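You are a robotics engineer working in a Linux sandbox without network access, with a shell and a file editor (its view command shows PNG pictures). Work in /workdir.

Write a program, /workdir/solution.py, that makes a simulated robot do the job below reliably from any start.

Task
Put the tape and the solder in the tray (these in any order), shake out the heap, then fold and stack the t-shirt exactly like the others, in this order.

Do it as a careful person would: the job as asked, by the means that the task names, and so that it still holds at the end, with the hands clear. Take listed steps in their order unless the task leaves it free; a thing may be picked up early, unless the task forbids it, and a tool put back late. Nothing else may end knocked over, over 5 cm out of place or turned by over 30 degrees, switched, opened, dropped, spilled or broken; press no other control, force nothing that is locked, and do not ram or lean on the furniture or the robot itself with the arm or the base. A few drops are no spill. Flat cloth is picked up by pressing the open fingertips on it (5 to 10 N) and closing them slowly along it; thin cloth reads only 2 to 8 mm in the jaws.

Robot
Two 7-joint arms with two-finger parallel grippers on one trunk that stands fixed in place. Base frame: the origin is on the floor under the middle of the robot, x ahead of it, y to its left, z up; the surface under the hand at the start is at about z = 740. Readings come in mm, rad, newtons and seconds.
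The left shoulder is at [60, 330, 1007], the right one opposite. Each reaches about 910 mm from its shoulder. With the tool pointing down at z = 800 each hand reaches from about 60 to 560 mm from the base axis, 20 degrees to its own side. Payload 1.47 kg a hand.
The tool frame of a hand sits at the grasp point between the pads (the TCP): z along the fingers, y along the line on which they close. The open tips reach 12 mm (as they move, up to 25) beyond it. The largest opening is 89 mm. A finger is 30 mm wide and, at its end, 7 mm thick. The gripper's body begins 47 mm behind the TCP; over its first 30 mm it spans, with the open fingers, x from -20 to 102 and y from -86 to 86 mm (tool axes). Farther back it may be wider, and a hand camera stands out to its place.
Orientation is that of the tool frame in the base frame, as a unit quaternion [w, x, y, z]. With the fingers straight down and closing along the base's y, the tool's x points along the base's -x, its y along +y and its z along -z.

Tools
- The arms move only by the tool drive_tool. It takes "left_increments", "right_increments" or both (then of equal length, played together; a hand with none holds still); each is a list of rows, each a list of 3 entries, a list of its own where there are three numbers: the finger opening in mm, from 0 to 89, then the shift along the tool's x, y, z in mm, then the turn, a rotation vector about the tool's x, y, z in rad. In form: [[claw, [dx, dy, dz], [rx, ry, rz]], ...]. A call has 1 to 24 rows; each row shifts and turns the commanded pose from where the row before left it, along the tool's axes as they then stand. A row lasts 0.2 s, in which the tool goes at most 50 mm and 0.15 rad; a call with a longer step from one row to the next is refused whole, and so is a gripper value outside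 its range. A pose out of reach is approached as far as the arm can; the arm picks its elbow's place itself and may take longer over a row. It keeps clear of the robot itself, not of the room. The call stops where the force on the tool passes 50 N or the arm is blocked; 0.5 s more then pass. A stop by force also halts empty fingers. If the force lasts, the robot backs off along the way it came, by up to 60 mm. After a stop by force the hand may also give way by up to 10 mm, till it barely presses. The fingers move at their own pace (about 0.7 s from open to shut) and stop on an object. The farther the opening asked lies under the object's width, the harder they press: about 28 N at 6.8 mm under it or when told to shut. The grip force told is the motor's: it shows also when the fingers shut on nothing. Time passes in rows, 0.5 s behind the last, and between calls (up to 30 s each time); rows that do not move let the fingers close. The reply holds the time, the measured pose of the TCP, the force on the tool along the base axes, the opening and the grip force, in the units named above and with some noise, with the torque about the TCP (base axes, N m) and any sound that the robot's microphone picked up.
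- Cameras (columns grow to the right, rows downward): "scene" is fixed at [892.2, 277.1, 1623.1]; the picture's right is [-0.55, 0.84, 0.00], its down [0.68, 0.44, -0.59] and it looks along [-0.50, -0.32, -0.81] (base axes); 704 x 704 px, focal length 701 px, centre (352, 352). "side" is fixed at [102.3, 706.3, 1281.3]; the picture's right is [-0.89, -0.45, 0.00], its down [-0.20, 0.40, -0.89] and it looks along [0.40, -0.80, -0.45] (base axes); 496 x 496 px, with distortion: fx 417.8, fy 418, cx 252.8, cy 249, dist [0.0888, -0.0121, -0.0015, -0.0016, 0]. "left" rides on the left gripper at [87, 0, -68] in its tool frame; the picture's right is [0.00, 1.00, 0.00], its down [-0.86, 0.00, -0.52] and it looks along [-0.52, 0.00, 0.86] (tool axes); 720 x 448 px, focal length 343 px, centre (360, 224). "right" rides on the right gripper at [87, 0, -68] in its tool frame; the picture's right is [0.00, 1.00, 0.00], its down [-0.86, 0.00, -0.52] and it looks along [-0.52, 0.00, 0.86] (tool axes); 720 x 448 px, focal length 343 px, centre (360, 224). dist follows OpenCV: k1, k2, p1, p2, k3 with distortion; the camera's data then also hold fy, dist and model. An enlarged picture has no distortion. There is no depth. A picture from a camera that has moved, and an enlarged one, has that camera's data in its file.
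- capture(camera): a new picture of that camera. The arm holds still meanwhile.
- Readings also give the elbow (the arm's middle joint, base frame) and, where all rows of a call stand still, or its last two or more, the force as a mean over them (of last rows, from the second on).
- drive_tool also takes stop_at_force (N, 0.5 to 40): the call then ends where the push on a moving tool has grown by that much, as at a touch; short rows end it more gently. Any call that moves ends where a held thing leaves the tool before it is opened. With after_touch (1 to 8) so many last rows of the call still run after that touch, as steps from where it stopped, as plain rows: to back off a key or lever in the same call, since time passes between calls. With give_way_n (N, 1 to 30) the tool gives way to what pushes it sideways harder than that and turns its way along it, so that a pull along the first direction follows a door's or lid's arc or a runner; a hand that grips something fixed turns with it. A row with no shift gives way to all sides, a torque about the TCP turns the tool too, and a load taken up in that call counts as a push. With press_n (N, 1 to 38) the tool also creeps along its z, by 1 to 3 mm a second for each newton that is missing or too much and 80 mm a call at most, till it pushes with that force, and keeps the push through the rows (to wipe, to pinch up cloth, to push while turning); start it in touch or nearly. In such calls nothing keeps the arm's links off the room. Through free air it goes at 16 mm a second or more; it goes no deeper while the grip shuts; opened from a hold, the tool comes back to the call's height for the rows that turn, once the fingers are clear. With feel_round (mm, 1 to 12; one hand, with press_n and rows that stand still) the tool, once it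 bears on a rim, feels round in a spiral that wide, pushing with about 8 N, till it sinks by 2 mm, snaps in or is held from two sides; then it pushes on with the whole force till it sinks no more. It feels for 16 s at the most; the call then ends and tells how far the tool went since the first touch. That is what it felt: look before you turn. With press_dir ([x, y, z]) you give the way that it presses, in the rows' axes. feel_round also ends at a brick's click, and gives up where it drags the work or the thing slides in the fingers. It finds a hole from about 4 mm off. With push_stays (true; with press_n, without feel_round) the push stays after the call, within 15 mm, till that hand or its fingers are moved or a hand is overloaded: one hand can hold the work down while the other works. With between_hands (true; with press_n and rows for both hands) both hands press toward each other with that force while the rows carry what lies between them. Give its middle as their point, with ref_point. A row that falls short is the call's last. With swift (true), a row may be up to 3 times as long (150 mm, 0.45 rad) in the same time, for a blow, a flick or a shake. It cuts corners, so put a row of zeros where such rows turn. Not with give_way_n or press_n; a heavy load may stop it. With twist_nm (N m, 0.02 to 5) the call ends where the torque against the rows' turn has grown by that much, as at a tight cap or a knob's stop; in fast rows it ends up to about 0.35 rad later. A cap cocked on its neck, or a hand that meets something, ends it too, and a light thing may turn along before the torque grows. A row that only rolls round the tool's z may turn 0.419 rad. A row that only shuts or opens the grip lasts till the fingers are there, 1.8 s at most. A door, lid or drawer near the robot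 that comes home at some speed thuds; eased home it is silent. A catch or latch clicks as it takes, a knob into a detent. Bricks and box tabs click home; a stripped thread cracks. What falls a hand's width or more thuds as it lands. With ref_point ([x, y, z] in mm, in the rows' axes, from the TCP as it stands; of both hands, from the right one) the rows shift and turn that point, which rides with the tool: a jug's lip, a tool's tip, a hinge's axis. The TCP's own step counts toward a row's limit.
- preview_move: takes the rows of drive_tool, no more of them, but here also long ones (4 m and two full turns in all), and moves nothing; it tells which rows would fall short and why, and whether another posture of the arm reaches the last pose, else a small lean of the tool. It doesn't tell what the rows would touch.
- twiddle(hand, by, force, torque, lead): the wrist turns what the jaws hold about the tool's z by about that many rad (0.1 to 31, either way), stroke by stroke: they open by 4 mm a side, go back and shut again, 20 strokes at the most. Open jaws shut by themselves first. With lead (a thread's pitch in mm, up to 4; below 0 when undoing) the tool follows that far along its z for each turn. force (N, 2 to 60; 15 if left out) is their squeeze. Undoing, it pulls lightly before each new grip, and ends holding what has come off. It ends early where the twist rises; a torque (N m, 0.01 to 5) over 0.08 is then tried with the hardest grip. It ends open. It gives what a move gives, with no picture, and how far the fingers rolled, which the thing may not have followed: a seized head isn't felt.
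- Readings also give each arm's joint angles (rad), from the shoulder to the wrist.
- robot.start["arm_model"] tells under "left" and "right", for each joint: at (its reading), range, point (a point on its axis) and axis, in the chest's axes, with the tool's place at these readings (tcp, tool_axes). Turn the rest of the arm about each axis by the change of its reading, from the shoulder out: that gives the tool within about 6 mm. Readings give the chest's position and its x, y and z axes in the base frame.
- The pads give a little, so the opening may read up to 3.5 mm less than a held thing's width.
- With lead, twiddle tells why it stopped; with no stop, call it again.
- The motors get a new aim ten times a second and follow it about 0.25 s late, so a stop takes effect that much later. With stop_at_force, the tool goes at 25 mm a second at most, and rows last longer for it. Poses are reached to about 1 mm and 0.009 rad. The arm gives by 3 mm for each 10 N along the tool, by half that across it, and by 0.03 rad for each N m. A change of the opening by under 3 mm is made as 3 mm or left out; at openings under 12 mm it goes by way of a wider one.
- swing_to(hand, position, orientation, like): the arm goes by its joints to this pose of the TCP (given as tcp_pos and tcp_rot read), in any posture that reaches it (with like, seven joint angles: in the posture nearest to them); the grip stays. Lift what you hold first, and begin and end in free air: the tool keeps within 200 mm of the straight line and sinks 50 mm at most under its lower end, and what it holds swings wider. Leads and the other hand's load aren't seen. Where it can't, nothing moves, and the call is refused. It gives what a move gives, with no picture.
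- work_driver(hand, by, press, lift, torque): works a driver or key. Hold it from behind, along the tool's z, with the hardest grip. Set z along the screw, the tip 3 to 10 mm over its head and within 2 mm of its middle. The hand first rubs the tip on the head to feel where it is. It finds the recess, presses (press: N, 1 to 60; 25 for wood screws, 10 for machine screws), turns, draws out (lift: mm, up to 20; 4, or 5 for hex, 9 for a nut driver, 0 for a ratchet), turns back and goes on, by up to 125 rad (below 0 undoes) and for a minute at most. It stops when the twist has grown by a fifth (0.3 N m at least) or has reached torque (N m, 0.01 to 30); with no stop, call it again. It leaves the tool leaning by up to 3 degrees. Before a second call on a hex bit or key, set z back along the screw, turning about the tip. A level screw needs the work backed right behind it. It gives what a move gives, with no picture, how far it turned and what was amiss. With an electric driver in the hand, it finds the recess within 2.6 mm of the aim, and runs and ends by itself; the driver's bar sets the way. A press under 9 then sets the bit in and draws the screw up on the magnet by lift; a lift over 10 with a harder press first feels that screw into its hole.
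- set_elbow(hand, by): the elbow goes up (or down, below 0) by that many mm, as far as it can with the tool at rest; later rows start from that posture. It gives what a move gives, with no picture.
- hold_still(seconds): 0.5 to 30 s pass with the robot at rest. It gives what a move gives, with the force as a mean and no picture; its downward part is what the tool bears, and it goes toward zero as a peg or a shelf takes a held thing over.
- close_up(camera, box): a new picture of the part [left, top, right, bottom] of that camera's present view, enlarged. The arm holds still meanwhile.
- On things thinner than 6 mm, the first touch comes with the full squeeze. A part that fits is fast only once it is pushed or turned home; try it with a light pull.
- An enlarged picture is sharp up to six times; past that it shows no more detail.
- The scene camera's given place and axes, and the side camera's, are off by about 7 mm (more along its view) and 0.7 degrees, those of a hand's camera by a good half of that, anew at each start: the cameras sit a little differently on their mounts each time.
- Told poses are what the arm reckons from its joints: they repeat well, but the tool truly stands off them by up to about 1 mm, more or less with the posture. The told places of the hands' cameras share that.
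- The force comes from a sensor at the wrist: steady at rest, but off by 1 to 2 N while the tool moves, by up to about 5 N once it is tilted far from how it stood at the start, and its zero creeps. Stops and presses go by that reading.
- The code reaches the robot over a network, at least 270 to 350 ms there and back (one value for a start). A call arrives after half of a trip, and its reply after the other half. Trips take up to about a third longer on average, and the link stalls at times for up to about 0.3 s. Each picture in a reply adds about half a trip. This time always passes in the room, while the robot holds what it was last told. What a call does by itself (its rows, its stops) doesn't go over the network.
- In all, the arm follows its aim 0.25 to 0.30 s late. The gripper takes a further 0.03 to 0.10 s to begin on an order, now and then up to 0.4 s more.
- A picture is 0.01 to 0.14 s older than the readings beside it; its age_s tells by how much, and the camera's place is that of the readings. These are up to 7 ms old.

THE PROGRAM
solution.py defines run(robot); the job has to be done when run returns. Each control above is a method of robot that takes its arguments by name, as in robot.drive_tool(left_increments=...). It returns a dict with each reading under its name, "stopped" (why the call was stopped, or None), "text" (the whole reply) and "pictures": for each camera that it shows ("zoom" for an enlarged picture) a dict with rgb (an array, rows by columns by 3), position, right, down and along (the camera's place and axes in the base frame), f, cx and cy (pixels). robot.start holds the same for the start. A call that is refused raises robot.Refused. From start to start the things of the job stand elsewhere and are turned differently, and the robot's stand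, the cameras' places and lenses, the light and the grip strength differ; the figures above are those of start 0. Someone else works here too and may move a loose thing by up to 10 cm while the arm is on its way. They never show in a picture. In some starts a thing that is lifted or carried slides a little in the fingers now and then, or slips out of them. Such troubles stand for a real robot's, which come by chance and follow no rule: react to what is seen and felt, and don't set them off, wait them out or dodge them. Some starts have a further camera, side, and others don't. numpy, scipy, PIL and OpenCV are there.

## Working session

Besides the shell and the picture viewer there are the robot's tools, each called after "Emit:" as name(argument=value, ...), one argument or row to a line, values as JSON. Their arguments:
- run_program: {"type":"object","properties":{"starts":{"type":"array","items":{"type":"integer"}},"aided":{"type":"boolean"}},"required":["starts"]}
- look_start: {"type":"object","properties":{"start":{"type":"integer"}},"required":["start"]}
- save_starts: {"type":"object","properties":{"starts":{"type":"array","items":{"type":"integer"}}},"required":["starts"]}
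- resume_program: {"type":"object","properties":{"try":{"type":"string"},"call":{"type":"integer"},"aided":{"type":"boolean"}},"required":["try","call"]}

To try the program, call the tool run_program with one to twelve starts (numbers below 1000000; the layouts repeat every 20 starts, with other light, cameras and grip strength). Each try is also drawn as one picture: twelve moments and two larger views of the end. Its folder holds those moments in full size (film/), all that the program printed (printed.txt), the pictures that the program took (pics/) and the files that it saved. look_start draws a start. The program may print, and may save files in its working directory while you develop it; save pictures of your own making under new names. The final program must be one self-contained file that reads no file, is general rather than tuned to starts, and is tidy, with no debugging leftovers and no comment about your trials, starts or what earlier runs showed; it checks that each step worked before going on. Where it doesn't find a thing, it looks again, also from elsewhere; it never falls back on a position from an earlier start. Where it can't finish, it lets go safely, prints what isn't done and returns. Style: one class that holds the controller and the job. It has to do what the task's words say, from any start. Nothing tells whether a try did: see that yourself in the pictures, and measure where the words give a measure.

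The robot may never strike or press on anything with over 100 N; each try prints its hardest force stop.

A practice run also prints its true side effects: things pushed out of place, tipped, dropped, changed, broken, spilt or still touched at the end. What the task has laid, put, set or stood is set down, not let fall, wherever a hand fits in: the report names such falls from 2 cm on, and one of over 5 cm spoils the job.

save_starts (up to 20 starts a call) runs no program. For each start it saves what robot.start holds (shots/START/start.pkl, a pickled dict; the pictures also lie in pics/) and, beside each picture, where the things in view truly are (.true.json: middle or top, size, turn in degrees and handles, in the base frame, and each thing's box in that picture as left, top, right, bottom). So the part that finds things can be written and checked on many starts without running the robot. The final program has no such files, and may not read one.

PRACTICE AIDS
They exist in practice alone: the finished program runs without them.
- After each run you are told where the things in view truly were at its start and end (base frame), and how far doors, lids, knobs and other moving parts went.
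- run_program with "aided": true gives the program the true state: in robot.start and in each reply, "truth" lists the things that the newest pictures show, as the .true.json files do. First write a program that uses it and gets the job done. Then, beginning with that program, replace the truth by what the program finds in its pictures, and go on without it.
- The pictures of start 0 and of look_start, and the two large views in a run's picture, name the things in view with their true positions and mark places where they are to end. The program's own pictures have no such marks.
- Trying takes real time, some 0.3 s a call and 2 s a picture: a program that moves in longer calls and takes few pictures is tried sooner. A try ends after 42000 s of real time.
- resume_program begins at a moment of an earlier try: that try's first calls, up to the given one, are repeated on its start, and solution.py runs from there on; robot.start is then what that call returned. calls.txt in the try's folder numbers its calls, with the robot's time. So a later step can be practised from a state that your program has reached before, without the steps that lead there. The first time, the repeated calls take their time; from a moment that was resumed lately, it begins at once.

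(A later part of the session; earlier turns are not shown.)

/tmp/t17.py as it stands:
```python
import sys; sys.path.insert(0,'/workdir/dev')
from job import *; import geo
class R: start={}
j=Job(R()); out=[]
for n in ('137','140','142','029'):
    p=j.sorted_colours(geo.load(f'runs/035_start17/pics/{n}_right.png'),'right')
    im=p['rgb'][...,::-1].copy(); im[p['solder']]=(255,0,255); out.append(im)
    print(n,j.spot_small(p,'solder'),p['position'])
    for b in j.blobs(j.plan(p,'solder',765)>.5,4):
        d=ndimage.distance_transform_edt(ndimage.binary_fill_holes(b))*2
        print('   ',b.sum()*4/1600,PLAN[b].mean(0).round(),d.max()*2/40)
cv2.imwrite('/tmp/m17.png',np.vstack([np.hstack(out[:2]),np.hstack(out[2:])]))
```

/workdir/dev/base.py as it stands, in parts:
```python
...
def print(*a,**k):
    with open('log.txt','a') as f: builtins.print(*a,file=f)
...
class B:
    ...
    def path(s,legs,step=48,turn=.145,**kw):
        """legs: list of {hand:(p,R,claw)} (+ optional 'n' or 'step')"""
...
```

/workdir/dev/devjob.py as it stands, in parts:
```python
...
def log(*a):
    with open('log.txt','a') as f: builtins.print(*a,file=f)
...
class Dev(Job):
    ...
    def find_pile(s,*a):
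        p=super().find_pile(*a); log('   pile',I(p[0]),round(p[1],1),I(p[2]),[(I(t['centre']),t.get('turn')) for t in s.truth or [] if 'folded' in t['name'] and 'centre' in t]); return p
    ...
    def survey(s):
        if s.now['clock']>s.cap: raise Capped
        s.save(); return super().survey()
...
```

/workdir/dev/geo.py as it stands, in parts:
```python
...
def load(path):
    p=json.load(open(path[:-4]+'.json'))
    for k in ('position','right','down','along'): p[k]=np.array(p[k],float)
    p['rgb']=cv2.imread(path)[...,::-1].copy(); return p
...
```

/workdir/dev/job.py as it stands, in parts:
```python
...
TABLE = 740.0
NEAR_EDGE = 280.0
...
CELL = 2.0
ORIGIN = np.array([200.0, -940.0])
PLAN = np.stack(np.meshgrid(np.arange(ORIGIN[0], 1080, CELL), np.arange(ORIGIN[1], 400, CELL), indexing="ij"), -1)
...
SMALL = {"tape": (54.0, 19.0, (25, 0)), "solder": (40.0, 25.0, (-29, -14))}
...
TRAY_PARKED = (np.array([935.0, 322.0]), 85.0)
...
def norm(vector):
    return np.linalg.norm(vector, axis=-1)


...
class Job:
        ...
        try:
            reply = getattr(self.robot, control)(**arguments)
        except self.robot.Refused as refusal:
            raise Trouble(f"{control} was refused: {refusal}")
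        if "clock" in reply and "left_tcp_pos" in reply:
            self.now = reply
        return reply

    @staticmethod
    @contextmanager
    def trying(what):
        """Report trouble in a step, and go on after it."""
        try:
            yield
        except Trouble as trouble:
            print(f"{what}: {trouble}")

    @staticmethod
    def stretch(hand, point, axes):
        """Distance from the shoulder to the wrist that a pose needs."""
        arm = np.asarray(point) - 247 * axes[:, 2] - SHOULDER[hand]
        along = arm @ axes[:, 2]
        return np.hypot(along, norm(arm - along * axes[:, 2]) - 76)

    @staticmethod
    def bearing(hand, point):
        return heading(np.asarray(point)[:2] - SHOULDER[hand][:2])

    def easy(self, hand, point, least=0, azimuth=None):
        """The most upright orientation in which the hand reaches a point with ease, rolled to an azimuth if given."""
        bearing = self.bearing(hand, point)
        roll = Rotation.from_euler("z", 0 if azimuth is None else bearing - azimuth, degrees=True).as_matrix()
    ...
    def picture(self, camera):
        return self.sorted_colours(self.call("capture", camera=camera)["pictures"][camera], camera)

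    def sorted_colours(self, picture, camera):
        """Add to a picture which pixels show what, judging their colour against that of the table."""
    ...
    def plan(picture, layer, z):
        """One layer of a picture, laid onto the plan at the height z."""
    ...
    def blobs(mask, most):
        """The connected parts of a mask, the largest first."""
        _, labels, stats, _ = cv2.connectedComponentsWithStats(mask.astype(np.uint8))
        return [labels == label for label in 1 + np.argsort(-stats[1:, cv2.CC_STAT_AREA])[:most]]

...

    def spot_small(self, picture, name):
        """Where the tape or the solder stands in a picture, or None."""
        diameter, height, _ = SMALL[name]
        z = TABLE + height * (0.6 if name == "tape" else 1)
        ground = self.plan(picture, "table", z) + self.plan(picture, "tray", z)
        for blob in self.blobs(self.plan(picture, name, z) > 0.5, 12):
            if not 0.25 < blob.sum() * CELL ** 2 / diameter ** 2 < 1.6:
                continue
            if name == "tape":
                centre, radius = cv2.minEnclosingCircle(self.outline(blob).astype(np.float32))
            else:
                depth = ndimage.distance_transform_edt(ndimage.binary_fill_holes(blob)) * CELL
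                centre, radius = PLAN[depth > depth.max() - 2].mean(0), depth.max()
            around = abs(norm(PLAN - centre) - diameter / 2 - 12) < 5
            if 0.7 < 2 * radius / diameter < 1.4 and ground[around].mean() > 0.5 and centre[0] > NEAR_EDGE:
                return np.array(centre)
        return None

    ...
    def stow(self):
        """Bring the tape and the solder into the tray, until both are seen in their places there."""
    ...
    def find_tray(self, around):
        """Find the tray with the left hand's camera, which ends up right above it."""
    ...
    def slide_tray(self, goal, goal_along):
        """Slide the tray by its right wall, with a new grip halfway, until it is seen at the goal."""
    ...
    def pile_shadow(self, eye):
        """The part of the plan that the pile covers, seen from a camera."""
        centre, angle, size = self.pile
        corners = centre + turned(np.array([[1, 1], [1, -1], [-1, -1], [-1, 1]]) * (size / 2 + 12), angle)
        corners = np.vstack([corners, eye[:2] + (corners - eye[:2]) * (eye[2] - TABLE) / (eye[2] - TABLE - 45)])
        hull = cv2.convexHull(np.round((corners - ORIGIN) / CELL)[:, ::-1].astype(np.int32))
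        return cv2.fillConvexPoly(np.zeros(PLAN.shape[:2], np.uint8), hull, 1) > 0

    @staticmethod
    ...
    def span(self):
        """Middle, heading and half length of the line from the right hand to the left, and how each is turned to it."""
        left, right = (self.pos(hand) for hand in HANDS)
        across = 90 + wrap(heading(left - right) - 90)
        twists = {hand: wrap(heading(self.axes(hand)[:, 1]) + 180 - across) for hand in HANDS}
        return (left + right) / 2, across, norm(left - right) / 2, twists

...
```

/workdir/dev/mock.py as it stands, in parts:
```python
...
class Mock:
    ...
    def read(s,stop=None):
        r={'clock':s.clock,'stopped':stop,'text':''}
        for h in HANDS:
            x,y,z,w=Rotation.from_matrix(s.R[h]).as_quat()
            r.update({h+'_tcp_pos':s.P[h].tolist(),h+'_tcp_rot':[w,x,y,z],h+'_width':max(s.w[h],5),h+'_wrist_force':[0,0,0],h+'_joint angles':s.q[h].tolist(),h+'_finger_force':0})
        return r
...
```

View /tmp/m17.png

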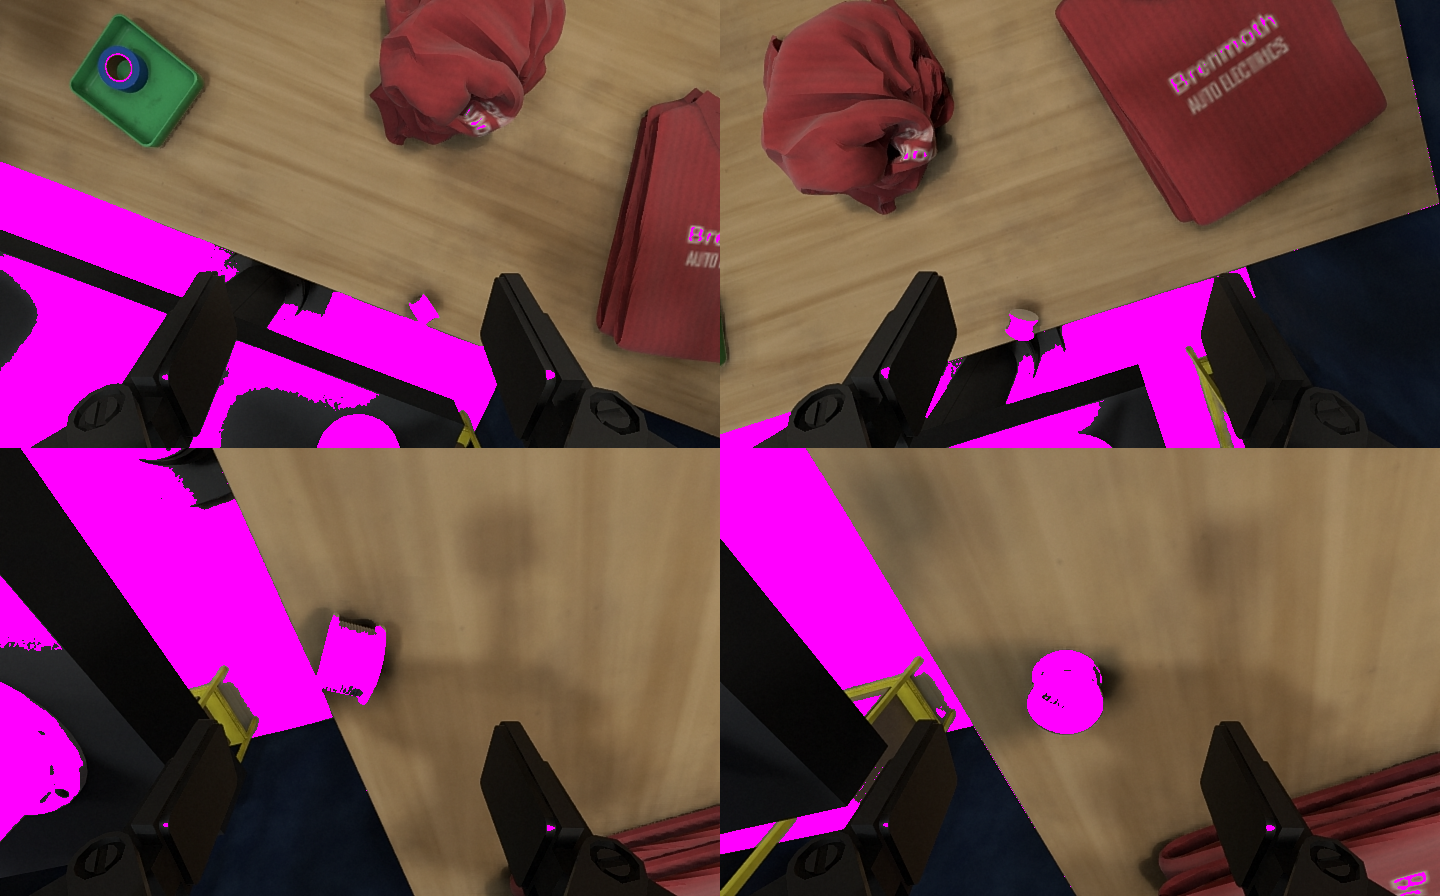

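```bash
cd /workdir; cat > /tmp/t18.py <<'E'
import sys,glob; sys.path.insert(0,'/workdir/dev')
from job import *; import geo
class R: start={}
for d in sorted(glob.glob('runs/035_start*')):
    j=Job(R()); res=[]
    for f in sorted(glob.glob(d+'/pics/*_right.png'))[1:14]:
        p=j.sorted_colours(geo.load(f),'right')
        t=j.plan(p,'table',740)>.5; s=j.plan(p,'solder',740)>.5
        e=s[:-3]&t[3:]&(PLAN[:-3,:,0]<330)
        P=PLAN[:-3][e]
        if len(P)>100:
            k=np.polyfit(P[:,1],P[:,0]+3,1); res.append((round(np.median(P[:,0])+3),round(np.median(P[:,1]))))
    print(d,res)
E
python3 /tmp/t18.py
```

```text
runs/035_start0 [(289, -234), (291, 8), (291, 8), (289, -52), (291, 7), (291, 8), (291, 6), (289, 4), (289, -381), (291, 6), (291, 6), (291, 4), (291, -536)]
runs/035_start1 [(285, -232), (287, 148), (287, 68), (287, -80), (287, 66), (287, 68), (287, 150), (285, 6), (285, -413), (287, -404), (287, 150), (287, 150), (287, 109)]
runs/035_start12 [(289, -260), (285, -36), (285, -32), (285, -106), (283, -28), (283, -32), (283, -32), (289, -36), (285, -388), (283, -27), (283, -30), (283, -28), (289, -540)]
runs/035_start13 [(287, -208), (291, -33), (291, -32), (291, -76), (291, -24), (291, -26), (291, -26), (285, -2), (291, -451), (291, -24), (291, -24), (291, -22), (285, -524)]
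runs/035_start14 [(281, -176), (285, 28), (285, 30), (285, -60), (283, 32), (283, 34), (283, 32), (281, -34), (284, -362), (285, 32), (285, 32), (283, 32), (281, -522)]
runs/035_start16 [(289, -203), (289, 66), (289, 68), (289, -27), (289, 154), (289, 153), (289, 156), (287, 1), (289, -342), (289, 72), (289, 72), (289, 152), (287, -534)]
runs/035_start17 [(299, -216), (297, 79), (297, 78), (295, 4), (297, 89), (297, 90), (297, 90), (297, 3), (295, -351), (297, 86), (297, 87), (297, 86), (297, 1)]
runs/035_start19 [(287, -216), (289, -16), (289, -12), (289, -114), (289, -2), (289, -4), (289, -2), (287, -6), (285, -424), (287, -439), (289, 0), (289, -2), (289, 0)]
runs/035_start2 [(289, -214), (287, -48), (287, -48), (289, -112), (287, -36), (287, -38), (287, -34), (289, -18), (289, -398), (287, -35), (287, -36), (287, -35), (287, -538)]
runs/035_start5 [(289, -209), (293, -26), (293, -26), (291, -108), (293, -18), (293, -17), (293, -16), (293, -17), (293, -16), (287, -12), (291, -390), (293, -14)]
runs/035_start7 [(285, -193), (287, -23), (287, -22), (287, -62), (287, -24), (287, -20), (287, -22), (285, -8), (287, -356), (287, -24), (287, -21), (287, -22), (287, -32)]
runs/035_start9 [(287, -209), (285, -38), (285, -40), (287, -84), (287, -128), (285, -30), (285, -34), (285, -31), (287, -18), (285, -399), (285, -32), (285, -30), (285, -32)]
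```

```bash
cd /workdir; cp dev/job.py dev/job_v6.py; python3 - <<'E'
s=open('dev/job.py').read()
s=s.replace('''    def spot_small(self, picture, name):
        """Where the tape or the solder stands in a picture, or None."""
        diameter, height, _ = SMALL[name]
        z = TABLE + height * (0.6 if name == "tape" else 1)
        ground = self.plan(picture, "table", z) + self.plan(picture, "tray", z)
        for blob in self.blobs(self.plan(picture, name, z) > 0.5, 12):
''','''    @staticmethod
    def hull(points):
        """The convex part of the plan that some points span."""
        corners = cv2.convexHull(np.round((points - ORIGIN) / CELL)[:, ::-1].astype(np.int32))
        return cv2.fillConvexPoly(np.zeros(PLAN.shape[:2], np.uint8), corners, 1) > 0

    def spot_small(self, picture, name):
        """Where the tape or the solder stands or lies in a picture, or None."""
        diameter, height, _ = SMALL[name]
        z = TABLE + height * (0.6 if name == "tape" else 1)
        ground = self.plan(picture, "table", z) + self.plan(picture, "tray", z)
        solid = ndimage.binary_erosion(ground > 0.5, iterations=2)
        if not solid.any():
            return None
        for blob in self.blobs((self.plan(picture, name, z) > 0.5) & self.hull(PLAN[solid]), 12):
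''')
s=s.replace('''if 0.7 < 2 * radius / diameter < 1.4 and ground[around].mean() > 0.5 and centre[0] > NEAR_EDGE:''','''if 0.55 < 2 * radius / diameter < 1.4 and ground[around].mean() > 0.45 and centre[0] > NEAR_EDGE:''')
s=s.replace('''        corners = np.vstack([corners, eye[:2] + (corners - eye[:2]) * (eye[2] - TABLE) / (eye[2] - TABLE - 45)])
        hull = cv2.convexHull(np.round((corners - ORIGIN) / CELL)[:, ::-1].astype(np.int32))
        return cv2.fillConvexPoly(np.zeros(PLAN.shape[:2], np.uint8), hull, 1) > 0
''','''        return self.hull(np.vstack([corners, eye[:2] + (corners - eye[:2]) * (eye[2] - TABLE) / (eye[2] - TABLE - 45)]))
''')
open('dev/job.py','w').write(s)
E
python3 /tmp/t17.py
cat > /tmp/t19.py <<'E'
import sys,glob; sys.path.insert(0,'/workdir/dev')
import job, job_v6, geo, numpy as np
class R: start={}
n=0
for d in sorted(glob.glob('runs/035_start*')):
    a=job.Job(R()); b=job_v6.Job(R())
    for f in sorted(glob.glob(d+'/pics/*_right.png'))[1:16]:
        p=a.sorted_colours(geo.load(f),'right')
        for name in ('tape','solder'):
            x,y=a.spot_small(p,name),b.spot_small(p,name); n+=1
            if (x is None)!=(y is None) or (x is not None and np.linalg.norm(x-y)>1.5): print(f,name,x,y)
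print(n)
E
python3 /tmp/t19.py
```

```text
137 [ 321.5        -323.66666667] [ 447.7 -183.3 1217.2]
    16.115 [ 259. -311.] 2.2022715545545237
    15.79 [265. 111.] 2.2022715545545237
    0.1275 [476. 158.] 0.1
    0.085 [ 301. -522.] 0.3
140 [ 317.66666667 -331.66666667] [ 467.2 -465.  1200. ]
    13.605 [ 258. -451.] 2.4
    1.5975 [297.  62.] 0.8062257748298549
    0.6 [ 319. -332.] 0.7211102550927978
    0.5025 [ 276. -203.] 0.3605551275463989
142 [ 317.11111111 -322.66666667] [ 343.  -252.1  898. ]
    4.62 [ 275. -289.] 1.5
    0.01 [ 398. -474.] 0.1
029 [ 357.2 -396.4] [ 393.1 -304.3  898.3]
    2.6925 [ 287. -318.] 1.2041594578792296
    0.855 [ 359. -392.] 0.9
    0.1225 [ 546. -619.] 0.3
    0.115 [ 208. -433.] 0.31622776601683794
runs/035_start1/pics/026_right.png solder [ 394.375 -464.75 ] None
runs/035_start14/pics/004_right.png solder [ 400.36363636 -409.45454545] None
runs/035_start17/pics/023_right.png solder [301.   45.8] None
runs/035_start17/pics/038_right.png solder [301.2  40.4] None
runs/035_start17/pics/041_right.png solder [300.75  41.25] None
runs/035_start17/pics/043_right.png solder [ 321.81818182 -322.90909091] None
runs/035_start17/pics/048_right.png solder [ 317.66666667 -321.66666667] None
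runs/035_start2/pics/084_right.png solder [816.13953488 374.        ] [956. 296.]
runs/035_start9/pics/006_right.png solder [ 395.14285714 -363.42857143] [ 395. -365.]
348
```

```bash
cd /workdir; cat > /tmp/t20.py <<'E'
import sys; sys.path.insert(0,'/workdir/dev')
from job import *; import geo
class R: start={}
out=[]
for f in ('035_start17/pics/023','035_start17/pics/038','035_start2/pics/084','035_start17/pics/048'):
    j=Job(R()); p=j.sorted_colours(geo.load(f'runs/{f}_right.png'),'right'); z=765
    g=j.plan(p,'table',z)+j.plan(p,'tray',z); solid=ndimage.binary_erosion(g>.5,iterations=2); h=j.hull(PLAN[solid])
    im=np.dstack([j.plan(p,'solder',z)>.5,g>.5,h]).astype(np.uint8)*np.array([255,160,120],np.uint8); out.append(im[::-1,::-1])
cv2.imwrite('/tmp/m17.png',np.vstack([np.hstack(out[:2]),np.hstack(out[2:])]))
E
python3 /tmp/t20.py
```

```text
(no output)
```

View /tmp/m17.png

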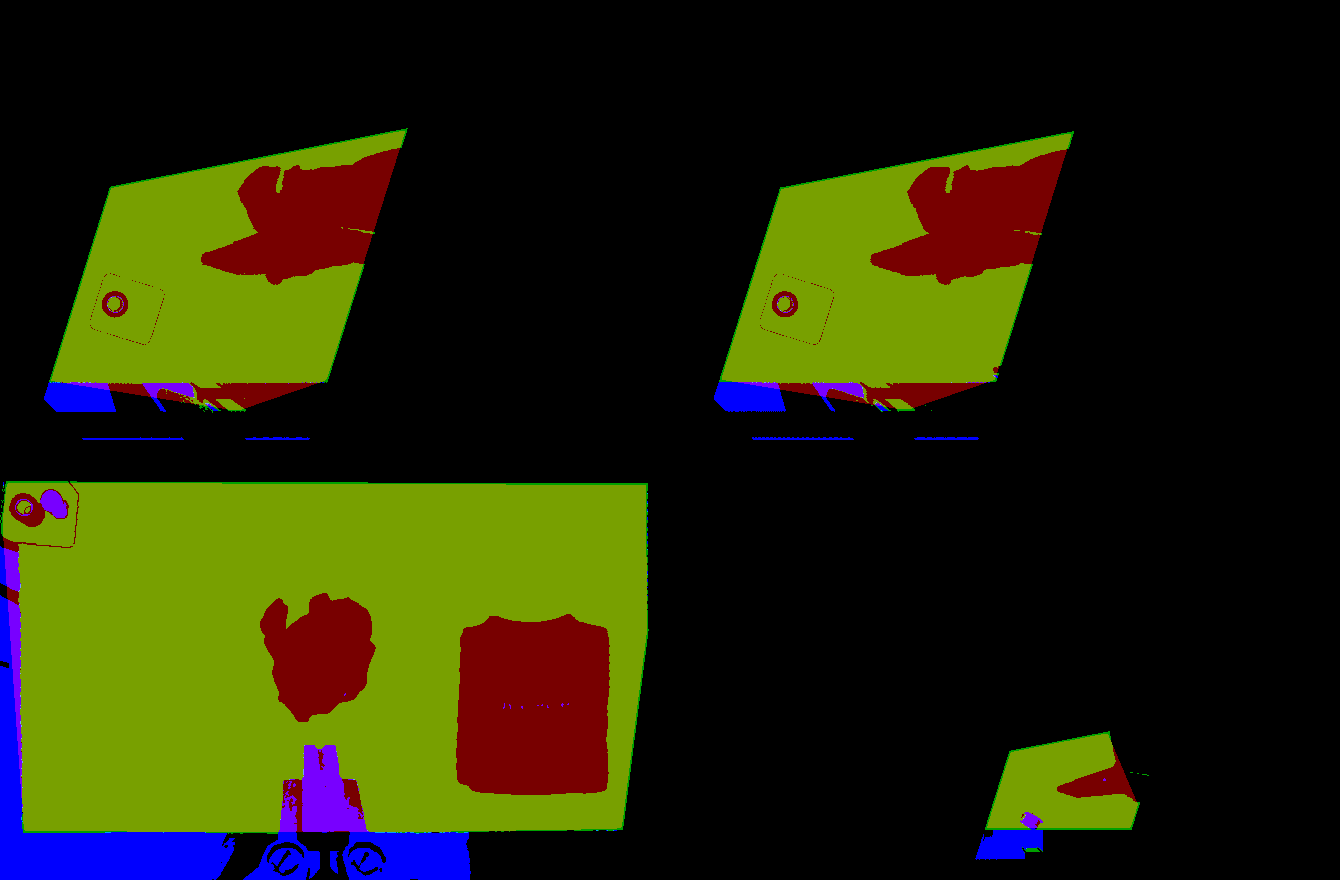

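```bash
cd /workdir; python3 - <<'E'
s=open('dev/job.py').read()
s=s.replace('''        solid = ndimage.binary_erosion(ground > 0.5, iterations=2)
        if not solid.any():
            return None
        for blob in self.blobs((self.plan(picture, name, z) > 0.5) & self.hull(PLAN[solid]), 12):
''','''        top = np.any([self.hull(PLAN[part]) for part in self.blobs(ndimage.binary_erosion(ground > 0.5, iterations=2), 1)], 0)
        for blob in self.blobs((self.plan(picture, name, z) > 0.5) & top, 12):
''')
s=s.replace('ground[around].mean() > 0.45 and centre[0] > NEAR_EDGE:','ground[around].mean() > 0.5:')
open('dev/job.py','w').write(s)
E
sed -i 's/\[1:16\]/[1:22]/' /tmp/t19.py; python3 /tmp/t19.py; grep -n "" runs/035_start17/calls.txt | sed -n 24,32p
```

```text
runs/035_start0/pics/084_right.png solder [941.66666667 271.66666667] [955.33333333 280.66666667]
runs/035_start1/pics/026_right.png solder [ 394.375 -464.75 ] None
runs/035_start1/pics/104_right.png tape None [933.02398682 354.53601074]
runs/035_start1/pics/104_right.png solder [932.63636364 283.36363636] [942.66666667 295.        ]
runs/035_start12/pics/085_right.png tape None [949. 363.]
runs/035_start12/pics/085_right.png solder [937.75 284.75] [958.88888889 304.22222222]
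runs/035_start13/pics/084_right.png tape [938. 338.] [934. 346.]
runs/035_start14/pics/004_right.png solder [ 400.36363636 -409.45454545] None
runs/035_start14/pics/084_right.png solder [933.42857143 276.28571429] [947.         288.33333333]
runs/035_start16/pics/083_right.png tape None [943.28570557 353.28570557]
runs/035_start16/pics/083_right.png solder [945.4 285.2] [948.6 289. ]
runs/035_start17/pics/043_right.png solder [ 321.81818182 -322.90909091] None
runs/035_start17/pics/048_right.png solder [ 317.66666667 -321.66666667] None
runs/035_start17/pics/057_right.png solder [ 321.81818182 -323.45454545] None
runs/035_start17/pics/062_right.png solder [ 318.         -321.42857143] None
runs/035_start2/pics/084_right.png tape None [949. 357.]
runs/035_start2/pics/084_right.png solder [937.75 279.75] [956. 296.]
runs/035_start5/pics/094_right.png tape None [942.71429443 356.71429443]
runs/035_start5/pics/094_right.png solder [933.38461538 274.        ] [952.6 289. ]
runs/035_start7/pics/097_right.png tape [930.5        337.83334351] [939. 351.]
runs/035_start9/pics/006_right.png solder [ 395.14285714 -363.42857143] [ 395. -365.]
runs/035_start9/pics/086_right.png tape None [948. 356.]
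runs/035_start9/pics/086_right.png solder [936.         277.77777778] [956.61538462 292.30769231]
370
24:24 42.9 s drive_tool
25:25 44.9 s drive_tool
26:26 46.8 s drive_tool
27:27 48.6 s drive_tool
28:28 50.2 s drive_tool
29:29 53.0 s drive_tool
30:30 53.4 s capture
31:31 54.0 s capture
32:32 54.6 s capture
```

```bash
cd /workdir; cat > solution.py <<'E'
import sys; sys.path.insert(0,'/workdir/dev')
from devjob import *
def run(robot):
    j=Dev(robot); j.stow(); j.find_pile(); j.tray_home=j.find_tray(j.tray[0]); j.slide_tray(*TRAY_PARKED); j.survey(); j.slide_tray(*j.tray_home)
E
```

```text
(no output)
```

Emit:
resume_program(
  try="035_start17",
  call=29,
)

```text
start 17: the program ran to its end; ended at 213 s after 87 calls; force stops 0; side effects: none; picture: runs/036_start17/film.png
truly, at the start (base frame, mm): tape middle [383.0, -36.0, 749.0], turned -67.0 degrees; tray top [458.0, 140.0, 744.0], turned -107.0 degrees; solder middle [354.0, -404.0, 752.0], turned 128.0 degrees; red t-shirt middle [646.0, -241.0, 779.0], its own corners (two of the hem, then the upper outer ends) [[774.0, -246.0, 742.0], [634.0, -275.0, 741.0], [749.0, -133.0, 742.0], [731.0, -308.0, 741.0]], the middle of its top edge [512.0, -209.0, 744.0], 13% lying open; tray middle [458.0, 140.0, 753.0], turned -107.0 degrees
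truly, at the end (base frame, mm): tape middle [466.0, 164.0, 753.0], turned -67.0 degrees; tray top [455.0, 140.0, 744.0], turned -107.0 degrees; solder middle [460.0, 104.0, 756.0], turned -11.0 degrees; red t-shirt middle [646.0, -241.0, 779.0], its own corners (two of the hem, then the upper outer ends) [[774.0, -246.0, 742.0], [634.0, -275.0, 741.0], [749.0, -133.0, 742.0], [731.0, -308.0, 741.0]], the middle of its top edge [512.0, -209.0, 744.0], 13% lying open; tray middle [455.0, 140.0, 753.0], turned -107.0 degrees
solder: stopped in row 9 (right hand): the held thing left the tool; the commanded pose is now the measured one
```

```bash
cd /workdir; cut -c1-170 runs/036_start17/log.txt | head -50; ls runs/036_start17/pics | grep right.png | tr '\n' ' '
```

```text
1 capture {'camera': 'right'} +1
2 run/stow 1 r2(+1) c54.8  r[464,154,951] w88.9 F[0,0,0] q[1.0,0.6,-0.2,1.3,0.1,1.3,-0.4] 
3 capture {'camera': 'right'} +1
4 capture {'camera': 'right'} +1
5 capture {'camera': 'right'} +1
6 stow/search 10 r6(+2) c59.5  r[401,-200,1120] w88.9 F[0,1,0] q[0.8,-0.8,-0.3,2.4,-0.3,1.1,0.2] 
7 capture {'camera': 'right'} +1
8 stow/hover 11 r9(+2) c63.3  r[320,-325,831] w88.9 F[0,0,0] q[0.9,-0.8,-1.0,2.9,-0.8,1.0,-0.6] 
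9 capture {'camera': 'right'} +1
10 stow/carry 1 r10(+1) c65.6  r[320,-320,794] w63.8 F[0,0,0] q[1.0,-0.6,-1.1,2.9,-0.9,0.8,-0.6] 
11 stow/carry 3 r12(+1) c67.6  r[319,-319,766] w63.8 F[0,0,0] q[1.1,-0.5,-1.3,2.9,-1.0,0.6,-0.6] 
12 stow/carry 1 r13(+1) c69.1  r[319,-319,767] w25.1 F[0,0,0] q[1.1,-0.5,-1.3,2.9,-1.0,0.6,-0.6] 
13 stow/carry 11 r16(+3) c72.0 stopped in row 9 (right hand): the held thing left the tool; the commanded pose  r[422,-14,815] w14.1 F[0,0,0] q[1.6,0.5,-1.0,2.2,0.5,0.8,-
## solder: stopped in row 9 (right hand): the held thing left the tool; the commanded pose is now the measured one
14 run/stow 3 r17(+1) c73.5  r[422,-15,949] w23.9 F[0,0,0] q[1.9,0.1,-1.2,2.0,0.2,1.1,-0.7] 
15 run/stow 4 r19(+1) c75.2  r[465,155,950] w88.9 F[1,0,1] q[1.4,0.8,-0.9,1.2,0.6,1.4,-0.7] 
16 capture {'camera': 'right'} +1
17 capture {'camera': 'right'} +1
18 capture {'camera': 'right'} +1
19 stow/hover 10 r23(+2) c80.3  r[355,-94,830] w88.9 F[0,0,0] q[2.0,-0.3,-1.4,2.5,-0.4,0.7,-0.3] 
20 capture {'camera': 'right'} +1
21 stow/hover 6 r25(+2) c83.2  r[351,-108,831] w88.9 F[0,0,0] q[1.9,-0.3,-1.3,2.6,-0.5,0.7,-0.3] 
22 capture {'camera': 'right'} +1
23 stow/carry 1 r27(+1) c85.2  r[350,-109,792] w63.8 F[0,0,0] q[2.2,-0.2,-1.6,2.6,-0.3,0.5,-0.4] 
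24 stow/carry 3 r28(+1) c87.2  r[350,-109,768] w63.8 F[0,0,0] q[2.6,-0.2,-2.0,2.6,-0.5,0.5,-0.3] 
25 stow/carry 1 r29(+1) c88.8  r[350,-109,768] w39.1 F[0,0,0] q[2.6,-0.2,-2.0,2.6,-0.5,0.5,-0.3] 
26 stow/carry 7 r32(+3) c91.5  r[465,114,814] w39.1 F[0,0,-1] q[1.4,0.8,-0.8,1.6,0.6,1.0,-0.8] 
27 stow/carry 5 r35(+3) c94.5 stopped in row 5 (right hand): the force on the tool changed by as much as was a r[465,113,772] w39.1 F[0,0,0] q[1.4,0.8,-0.7,1.6,0.7,0.9,-0
28 stow/carry 1 r36(+1) c95.9  r[465,113,772] w49.0 F[0,0,0] q[1.4,0.8,-0.7,1.6,0.7,0.9,-0.8] 
29 run/stow 4 r37(+1) c97.7  r[465,113,950] w59.3 F[0,0,-1] q[1.5,0.6,-0.9,1.5,0.5,1.3,-0.7] 
30 run/stow 1 r38(+1) c98.8  r[465,155,951] w88.9 F[1,0,0] q[1.4,0.7,-0.8,1.3,0.5,1.4,-0.7] 
31 capture {'camera': 'right'} +1
32 capture {'camera': 'right'} +1
33 capture {'camera': 'right'} +1
34 find_pile/find_pile 10 r42(+2) c103.9  r[486,-671,1210] w88.9 F[0,0,0] q[1.1,-0.9,-1.1,1.5,-0.7,1.4,-0.2] 
35 capture {'camera': 'right'} +1
   pile [573, -676] 14.8 [353, 278] []
36 run/find_tray 4 r44(+1) c107.1  l[560,232,1061] w88.9 F[0,0,1] q[0.4,-0.2,-0.2,2.1,-0.2,0.8,0.3] 
37 find_tray/swing 0 r46(+1) c109.0  l[560,230,1060] w88.9 F[0,0,0] q[0.5,-0.2,-0.2,2.1,-0.2,0.8,0.4] 
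38 run/find_tray 5 r47(+1) c111.0  l[406,170,960] w88.9 F[0,0,1] q[0.6,-0.6,-0.2,2.8,-0.3,0.4,0.2] 
39 capture {'camera': 'left'} +1
40 slide_tray/find_tray 7 r49(+2) c114.8  l[560,229,1060] w88.9 F[0,0,1] q[0.7,-0.3,-0.5,2.2,-0.0,0.7,-0.2] 
41 find_tray/swing 0 r51(+2) c117.3  l[560,230,1060] w88.9 F[0,0,0] q[0.6,-0.2,-0.4,2.1,-0.2,0.8,0.4] 
42 slide_tray/find_tray 5 r52(+1) c119.3  l[404,163,960] w88.9 F[0,0,0] q[0.7,-0.6,-0.3,2.8,-0.3,0.4,0.2] 
43 capture {'camera': 'left'} +1
44 run/slide_tray 5 r54(+1) c122.1  l[410,86,805] w28.1 F[0,0,0] q[0.8,0.1,-0.2,2.4,0.1,0.6,0.3] 
45 run/slide_tray 4 r56(+2) c124.2  l[409,88,775] w28.1 F[0,0,0] q[0.8,0.2,-0.2,2.4,0.1,0.5,0.2] 
46 run/slide_tray 1 r57(+2) c125.8  l[408,88,775] w2.7 F[0,0,2] q[0.8,0.2,-0.2,2.4,0.1,0.5,0.2] 
47 run/slide_tray 12 r63(+5) c129.1  l[697,256,775] w2.7 F[0,0,1] q[0.3,0.8,-0.3,1.4,0.2,0.9,-0.1] 
48 run/slide_tray 3 r65(+2) c131.0  l[698,255,866] w20.1 F[0,0,0] q[0.3,0.7,-0.3,1.4,0.2,1.1,-0.1] 
039_right.png 042_right.png 043_right.png 044_right.png 046_right.png 049_right.png 058_right.png 059_right.png 060_right.png 063_right.png 066_right.png 077_right.png 078_right.png 080_right.png 082_right.png 120_right.png 
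```

```bash
cd /workdir; cat dev/sol_full.py; cat > solution.py <<'E'
import sys; sys.path.insert(0,'/workdir/dev')
from devjob import *
def run(robot):
    j=Dev(robot); j.cap=1100; j.run()
E
cp solution.py dev/sol_full.py; cd /tmp/m && timeout 500 python3 t.py 2>&1 | tail -15
```

```text
import sys; sys.path.insert(0,'/workdir/dev')
from devjob import *
def run(robot):
    j=Dev(robot); j.cap=700; log('start',time.strftime('%H:%M:%S'))
    try: j.run()
    except Capped: log('## capped')
    j.picture('scene'); log('end',time.strftime('%H:%M:%S'))
REACH left [([778, 257, 877], 641)]
030_start5 44
031_start8 6
032_start12 3
032_start2 3
REACH left [([756, 199, 874], 643)]
032_start2 9
032_start2 15
REACH left [([773, 243, 875], 641)]
032_start4 7
032_start4 13
032_start6 5
032_start6 13
REACH left [([773, 258, 876], 641)]
032_start7 12
```

```bash
cd /workdir; cat > solution.py <<'E'
import sys; sys.path.insert(0,'/workdir/dev')
from devjob import *
def run(robot):
    j=Dev(robot); j.cap=1000; log('start',time.strftime('%H:%M:%S'))
    try: j.run()
    except Capped: log('## capped')
    j.picture('scene'); log('end',time.strftime('%H:%M:%S'))
E
cp solution.py dev/sol_full.py; cp dev/job.py dev/job_v7.py
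```

```text
(no output)
```

Emit:
run_program(
  starts=[5,9,10,11,13,15,17,18,1,4,6,19],
  aided=true,
)

```text
start 5: the program ran to its end; ended at 431 s after 189 calls; force stops 0; side effects: none; picture: runs/037_start5/film.png
truly, at the start (base frame, mm): tape middle [345.0, -86.0, 749.0], turned -66.0 degrees; tray top [458.0, 103.0, 744.0], turned -74.0 degrees; solder middle [369.0, -415.0, 752.0], turned 102.0 degrees; red t-shirt middle [651.0, -219.0, 793.0], its own corners (two of the hem, then the upper outer ends) [[556.0, -192.0, 742.0], [605.0, -210.0, 741.0], [553.0, -300.0, 753.0], [573.0, -267.0, 744.0]], the middle of its top edge [675.0, -217.0, 833.0], 12% lying open; tray middle [458.0, 103.0, 753.0], turned -74.0 degrees
truly, at the end (base frame, mm): tape middle [452.0, 130.0, 753.0], turned -57.0 degrees; tray top [460.0, 105.0, 744.0], turned -73.0 degrees; solder middle [488.0, 78.0, 756.0], turned 103.0 degrees; red t-shirt middle [539.0, -675.0, 793.0], its own corners (two of the hem, then the upper outer ends) [[696.0, -623.0, 784.0], [645.0, -811.0, 793.0], [636.0, -774.0, 799.0], [642.0, -600.0, 801.0]], the middle of its top edge [719.0, -683.0, 781.0], 30% lying open; tray middle [460.0, 105.0, 753.0], turned -73.0 degrees; folded red t-shirt middle [556.0, -673.0, 769.0], turned -94.0 degrees

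start 9: the program ran to its end; ended at 851 s after 339 calls; force stops 0; side effects: none; picture: runs/037_start9/film.png
truly, at the start (base frame, mm): tape middle [337.0, -50.0, 749.0], turned -81.0 degrees; tray top [459.0, 87.0, 744.0], turned -75.0 degrees; solder middle [388.0, -409.0, 752.0], turned 103.0 degrees; red t-shirt middle [646.0, -219.0, 779.0], its own corners (two of the hem, then the upper outer ends) [[518.0, -214.0, 742.0], [658.0, -184.0, 741.0], [543.0, -326.0, 742.0], [561.0, -151.0, 741.0]], the middle of its top edge [781.0, -251.0, 744.0], 13% lying open; tray middle [459.0, 87.0, 753.0], turned -75.0 degrees
truly, at the end (base frame, mm): tape middle [456.0, 119.0, 753.0], turned -82.0 degrees; tray top [461.0, 93.0, 744.0], turned -75.0 degrees; solder middle [484.0, 66.0, 756.0], turned 104.0 degrees; red t-shirt middle [522.0, -669.0, 793.0], its own corners (two of the hem, then the upper outer ends) [[660.0, -609.0, 785.0], [650.0, -736.0, 789.0], [635.0, -777.0, 798.0], [584.0, -558.0, 805.0]], the middle of its top edge [701.0, -636.0, 781.0], 28% lying open; tray middle [461.0, 93.0, 753.0], turned -75.0 degrees; folded red t-shirt middle [542.0, -666.0, 769.0], turned -87.0 degrees
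shirt: it is too long or too wide, it juts out over the pile

start 10: the program ran to its end; ended at 1001 s after 384 calls; force stops 0; side effects: odds tray was pushed out of place; picture: runs/037_start10/film.png
truly, at the start (base frame, mm): tape middle [380.0, -84.0, 749.0], turned -94.0 degrees; tray top [399.0, 81.0, 744.0], turned -108.0 degrees; solder middle [353.0, -474.0, 752.0], turned 111.0 degrees; red t-shirt middle [646.0, -219.0, 779.0], its own corners (two of the hem, then the upper outer ends) [[518.0, -214.0, 742.0], [658.0, -184.0, 741.0], [543.0, -326.0, 742.0], [561.0, -151.0, 741.0]], the middle of its top edge [781.0, -251.0, 744.0], 13% lying open; tray middle [399.0, 81.0, 753.0], turned -108.0 degrees
truly, at the end (base frame, mm): tape middle [939.0, 349.0, 753.0], turned -80.0 degrees; tray top [934.0, 322.0, 744.0], turned -95.0 degrees; solder middle [948.0, 289.0, 756.0], turned 123.0 degrees; red t-shirt middle [544.0, -47.0, 745.0], its own corners (two of the hem, then the upper outer ends) [[903.0, 90.0, 758.0], [901.0, -206.0, 758.0], [328.0, -248.0, 741.0], [332.0, 45.0, 756.0]], the middle of its top edge [267.0, -32.0, 704.0], 67% lying open; tray middle [934.0, 322.0, 753.0], turned -95.0 degrees
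shirt: the left hand fell short
shirt: the right hand holds no cloth
shirt: it is too long or too wide, something sticks out, its collar is out of place

start 11: the program ran to its end; ended at 743 s after 299 calls; force stops 0; side effects: none; picture: runs/037_start11/film.png
truly, at the start (base frame, mm): tape middle [356.0, -37.0, 749.0], turned -68.0 degrees; tray top [418.0, 134.0, 744.0], turned -107.0 degrees; solder middle [378.0, -440.0, 752.0], turned 84.0 degrees; red t-shirt middle [641.0, -240.0, 793.0], its own corners (two of the hem, then the upper outer ends) [[736.0, -268.0, 742.0], [687.0, -249.0, 741.0], [739.0, -159.0, 753.0], [719.0, -193.0, 744.0]], the middle of its top edge [617.0, -242.0, 833.0], 12% lying open; tray middle [418.0, 134.0, 753.0], turned -107.0 degrees
truly, at the end (base frame, mm): tape middle [422.0, 160.0, 753.0], turned -67.0 degrees; tray top [418.0, 137.0, 744.0], turned -107.0 degrees; solder middle [420.0, 104.0, 756.0], turned 85.0 degrees; red t-shirt middle [488.0, -681.0, 794.0], its own corners (two of the hem, then the upper outer ends) [[620.0, -618.0, 791.0], [639.0, -761.0, 785.0], [586.0, -787.0, 805.0], [562.0, -632.0, 806.0]], the middle of its top edge [654.0, -656.0, 781.0], 27% lying open; tray middle [418.0, 137.0, 753.0], turned -107.0 degrees; folded red t-shirt middle [507.0, -678.0, 769.0], turned -85.0 degrees
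shirt: a side did not fold straight

start 13: the program ran to its end; ended at 432 s after 193 calls; force stops 0; side effects: shirt pile was pushed out of place; picture: runs/037_start13/film.png
truly, at the start (base frame, mm): tape middle [366.0, -41.0, 749.0], turned -96.0 degrees; tray top [431.0, 117.0, 744.0], turned -73.0 degrees; solder middle [403.0, -467.0, 752.0], turned 117.0 degrees; red t-shirt middle [641.0, -240.0, 793.0], its own corners (two of the hem, then the upper outer ends) [[736.0, -268.0, 742.0], [687.0, -249.0, 741.0], [739.0, -159.0, 753.0], [719.0, -193.0, 744.0]], the middle of its top edge [617.0, -242.0, 833.0], 12% lying open; tray middle [431.0, 117.0, 753.0], turned -73.0 degrees
truly, at the end (base frame, mm): tape middle [425.0, 143.0, 753.0], turned -96.0 degrees; tray top [430.0, 120.0, 744.0], turned -73.0 degrees; solder middle [454.0, 92.0, 756.0], turned 117.0 degrees; red t-shirt middle [452.0, -101.0, 783.0], its own corners (two of the hem, then the upper outer ends) [[421.0, 43.0, 766.0], [431.0, -179.0, 744.0], [435.0, -159.0, 747.0], [440.0, -16.0, 741.0]], the middle of its top edge [462.0, -68.0, 741.0], 13% lying open; tray middle [430.0, 120.0, 753.0], turned -73.0 degrees
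shirt: the left hand fell short
setting down: the left hand fell short
setting down: the left hand fell short
shirt: the right hand holds no cloth
Not done: the pile was not found
Not done: the pile was not found

start 15: the program ran to its end; ended at 466 s after 206 calls; force stops 0; side effects: none; picture: runs/037_start15/film.png
truly, at the start (base frame, mm): tape middle [408.0, -21.0, 749.0], turned -79.0 degrees; tray top [402.0, 140.0, 744.0], turned -89.0 degrees; solder middle [395.0, -452.0, 752.0], turned 121.0 degrees; red t-shirt middle [646.0, -241.0, 779.0], its own corners (two of the hem, then the upper outer ends) [[774.0, -246.0, 742.0], [634.0, -276.0, 741.0], [749.0, -134.0, 742.0], [731.0, -309.0, 741.0]], the middle of its top edge [511.0, -209.0, 744.0], 13% lying open; tray middle [402.0, 140.0, 753.0], turned -89.0 degrees
truly, at the end (base frame, mm): tape middle [400.0, 169.0, 753.0], turned -80.0 degrees; tray top [399.0, 140.0, 744.0], turned -90.0 degrees; solder middle [414.0, 108.0, 756.0], turned 120.0 degrees; red t-shirt middle [497.0, -695.0, 796.0], its own corners (two of the hem, then the upper outer ends) [[635.0, -644.0, 785.0], [630.0, -771.0, 793.0], [567.0, -769.0, 806.0], [600.0, -591.0, 801.0]], the middle of its top edge [656.0, -698.0, 781.0], 27% lying open; tray middle [399.0, 140.0, 753.0], turned -90.0 degrees; folded red t-shirt middle [520.0, -701.0, 769.0], turned -93.0 degrees

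start 17: the program ran to its end; ended at 501 s after 216 calls; force stops 0; side effects: none; picture: runs/037_start17/film.png
truly, at the start (base frame, mm): tape middle [383.0, -36.0, 749.0], turned -67.0 degrees; tray top [458.0, 140.0, 744.0], turned -107.0 degrees; solder middle [354.0, -404.0, 752.0], turned 128.0 degrees; red t-shirt middle [646.0, -241.0, 779.0], its own corners (two of the hem, then the upper outer ends) [[774.0, -246.0, 742.0], [634.0, -275.0, 741.0], [749.0, -133.0, 742.0], [731.0, -308.0, 741.0]], the middle of its top edge [512.0, -209.0, 744.0], 13% lying open; tray middle [458.0, 140.0, 753.0], turned -107.0 degrees
truly, at the end (base frame, mm): tape middle [466.0, 165.0, 753.0], turned -66.0 degrees; tray top [456.0, 140.0, 744.0], turned -107.0 degrees; solder middle [462.0, 104.0, 756.0], turned 128.0 degrees; red t-shirt middle [558.0, -674.0, 795.0], its own corners (two of the hem, then the upper outer ends) [[671.0, -587.0, 790.0], [707.0, -774.0, 780.0], [688.0, -704.0, 788.0], [617.0, -598.0, 799.0]], the middle of its top edge [720.0, -595.0, 781.0], 28% lying open; tray middle [456.0, 140.0, 753.0], turned -107.0 degrees; folded red t-shirt middle [563.0, -671.0, 769.0], turned -73.0 degrees
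tape: the grip is empty

start 18: the program ran to its end; ended at 523 s after 225 calls; force stops 1, the hardest at 58 N; side effects: none; picture: runs/037_start18/film.png
truly, at the start (base frame, mm): tape middle [388.0, -45.0, 749.0], turned -91.0 degrees; tray top [468.0, 118.0, 744.0], turned -75.0 degrees; solder middle [391.0, -443.0, 752.0], turned 76.0 degrees; red t-shirt middle [651.0, -219.0, 793.0], its own corners (two of the hem, then the upper outer ends) [[556.0, -192.0, 742.0], [605.0, -210.0, 741.0], [553.0, -300.0, 753.0], [573.0, -267.0, 744.0]], the middle of its top edge [675.0, -217.0, 833.0], 12% lying open; tray middle [468.0, 118.0, 753.0], turned -75.0 degrees
truly, at the end (base frame, mm): tape middle [464.0, 144.0, 753.0], turned -89.0 degrees; tray top [469.0, 117.0, 744.0], turned -75.0 degrees; solder middle [494.0, 95.0, 756.0], turned 76.0 degrees; red t-shirt middle [489.0, -690.0, 795.0], its own corners (two of the hem, then the upper outer ends) [[610.0, -623.0, 788.0], [615.0, -767.0, 785.0], [584.0, -782.0, 810.0], [580.0, -644.0, 812.0]], the middle of its top edge [654.0, -658.0, 781.0], 28% lying open; tray middle [469.0, 117.0, 753.0], turned -75.0 degrees; folded red t-shirt middle [515.0, -688.0, 769.0], turned -83.0 degrees
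shaking out: stopped in row 7 (left hand): the force on the tool passed its limit at 58 N (the readings are from after the stop); the commanded pose is now the measured one

start 1: the program ran to its end; ended at 1015 s after 404 calls; force stops 0; side effects: odds tray was pushed out of place; picture: runs/037_start1/film.png
truly, at the start (base frame, mm): tape middle [370.0, -86.0, 749.0], turned -104.0 degrees; tray top [475.0, 119.0, 744.0], turned -115.0 degrees; solder middle [386.0, -460.0, 752.0], turned 97.0 degrees; red t-shirt middle [641.0, -240.0, 793.0], its own corners (two of the hem, then the upper outer ends) [[736.0, -268.0, 742.0], [687.0, -249.0, 741.0], [739.0, -159.0, 753.0], [719.0, -193.0, 744.0]], the middle of its top edge [617.0, -242.0, 833.0], 12% lying open; tray middle [475.0, 119.0, 753.0], turned -115.0 degrees
truly, at the end (base frame, mm): tape middle [939.0, 348.0, 753.0], turned -81.0 degrees; tray top [935.0, 321.0, 744.0], turned -95.0 degrees; solder middle [949.0, 290.0, 756.0], turned 117.0 degrees; red t-shirt middle [663.0, -81.0, 747.0], its own corners (two of the hem, then the upper outer ends) [[510.0, -267.0, 742.0], [782.0, -482.0, 743.0], [392.0, -143.0, 742.0], [662.0, 239.0, 741.0]], the middle of its top edge [600.0, 169.0, 742.0], 59% lying open; tray middle [935.0, 321.0, 753.0], turned -95.0 degrees; folded red t-shirt middle [540.0, -672.0, 769.0], turned -87.0 degrees; folded red t-shirt middle [559.0, -672.0, 749.0], turned -89.0 degrees
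tape: stopped in row 6 (right hand): the held thing left the tool; the commanded pose is now the measured one
tray: the fingers met something
tray: the fingers met something
shirt: it is too long or too wide, it juts out over the pile
shirt: it is too long or too wide

start 4: the program ran to its end; ended at 993 s after 399 calls; force stops 0; side effects: none; picture: runs/037_start4/film.png
truly, at the start (base frame, mm): tape middle [354.0, -44.0, 749.0], turned -87.0 degrees; tray top [465.0, 98.0, 744.0], turned -80.0 degrees; solder middle [350.0, -426.0, 752.0], turned 119.0 degrees; red t-shirt middle [646.0, -241.0, 779.0], its own corners (two of the hem, then the upper outer ends) [[774.0, -246.0, 742.0], [634.0, -275.0, 741.0], [749.0, -133.0, 742.0], [731.0, -308.0, 741.0]], the middle of its top edge [512.0, -209.0, 744.0], 13% lying open; tray middle [465.0, 98.0, 753.0], turned -80.0 degrees
truly, at the end (base frame, mm): tape middle [455.0, 122.0, 753.0], turned -86.0 degrees; tray top [463.0, 96.0, 744.0], turned -79.0 degrees; solder middle [481.0, 72.0, 756.0], turned 177.0 degrees; red t-shirt middle [496.0, -661.0, 794.0], its own corners (two of the hem, then the upper outer ends) [[607.0, -578.0, 787.0], [642.0, -749.0, 791.0], [612.0, -773.0, 794.0], [572.0, -596.0, 807.0]], the middle of its top edge [661.0, -637.0, 781.0], 28% lying open; tray middle [463.0, 96.0, 753.0], turned -79.0 degrees; folded red t-shirt middle [514.0, -663.0, 769.0], turned -86.0 degrees
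solder: stopped in row 12 (right hand): the held thing left the tool; the commanded pose is now the measured one
shirt: the left hand fell short
shirt: the right hand holds no cloth

start 6: the program ran to its end; ended at 535 s after 227 calls; force stops 0; side effects: none; picture: runs/037_start6/film.png
truly, at the start (base frame, mm): tape middle [348.0, -52.0, 749.0], turned -59.0 degrees; tray top [418.0, 139.0, 744.0], turned -67.0 degrees; solder middle [367.0, -414.0, 752.0], turned 96.0 degrees; red t-shirt middle [646.0, -219.0, 779.0], its own corners (two of the hem, then the upper outer ends) [[518.0, -214.0, 742.0], [658.0, -184.0, 741.0], [543.0, -326.0, 742.0], [561.0, -151.0, 741.0]], the middle of its top edge [781.0, -251.0, 744.0], 13% lying open; tray middle [418.0, 139.0, 753.0], turned -67.0 degrees
truly, at the end (base frame, mm): tape middle [410.0, 169.0, 753.0], turned -61.0 degrees; tray top [418.0, 144.0, 744.0], turned -67.0 degrees; solder middle [446.0, 121.0, 756.0], turned 98.0 degrees; red t-shirt middle [524.0, -670.0, 794.0], its own corners (two of the hem, then the upper outer ends) [[621.0, -566.0, 784.0], [662.0, -747.0, 791.0], [621.0, -679.0, 801.0], [599.0, -604.0, 800.0]], the middle of its top edge [697.0, -612.0, 782.0], 29% lying open; tray middle [418.0, 144.0, 753.0], turned -67.0 degrees; folded red t-shirt middle [541.0, -663.0, 769.0], turned -74.0 degrees
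shaking out: the right hand fell short

start 19: the program ran to its end; ended at 1053 s after 399 calls; force stops 0; side effects: odds tray was pushed out of place; picture: runs/037_start19/film.png
truly, at the start (base frame, mm): tape middle [365.0, -100.0, 749.0], turned -71.0 degrees; tray top [437.0, 100.0, 744.0], turned -79.0 degrees; solder middle [356.0, -467.0, 752.0], turned 112.0 degrees; red t-shirt middle [651.0, -219.0, 793.0], its own corners (two of the hem, then the upper outer ends) [[556.0, -192.0, 742.0], [605.0, -210.0, 741.0], [553.0, -300.0, 753.0], [573.0, -267.0, 744.0]], the middle of its top edge [675.0, -217.0, 833.0], 12% lying open; tray middle [437.0, 100.0, 753.0], turned -79.0 degrees
truly, at the end (base frame, mm): tape middle [939.0, 351.0, 753.0], turned -87.0 degrees; tray top [935.0, 328.0, 744.0], turned -96.0 degrees; solder middle [948.0, 289.0, 756.0], turned 95.0 degrees; red t-shirt middle [657.0, -104.0, 746.0], its own corners (two of the hem, then the upper outer ends) [[494.0, -44.0, 757.0], [784.0, 245.0, 748.0], [384.0, 55.0, 741.0], [786.0, -491.0, 752.0]], the middle of its top edge [496.0, -300.0, 742.0], 61% lying open; tray middle [935.0, 328.0, 753.0], turned -96.0 degrees; folded red t-shirt middle [537.0, -719.0, 769.0], turned -87.0 degrees; folded red t-shirt middle [553.0, -715.0, 749.0], turned -89.0 degrees
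shirt: its collar is out of place
shirt: it is too long or too wide
```

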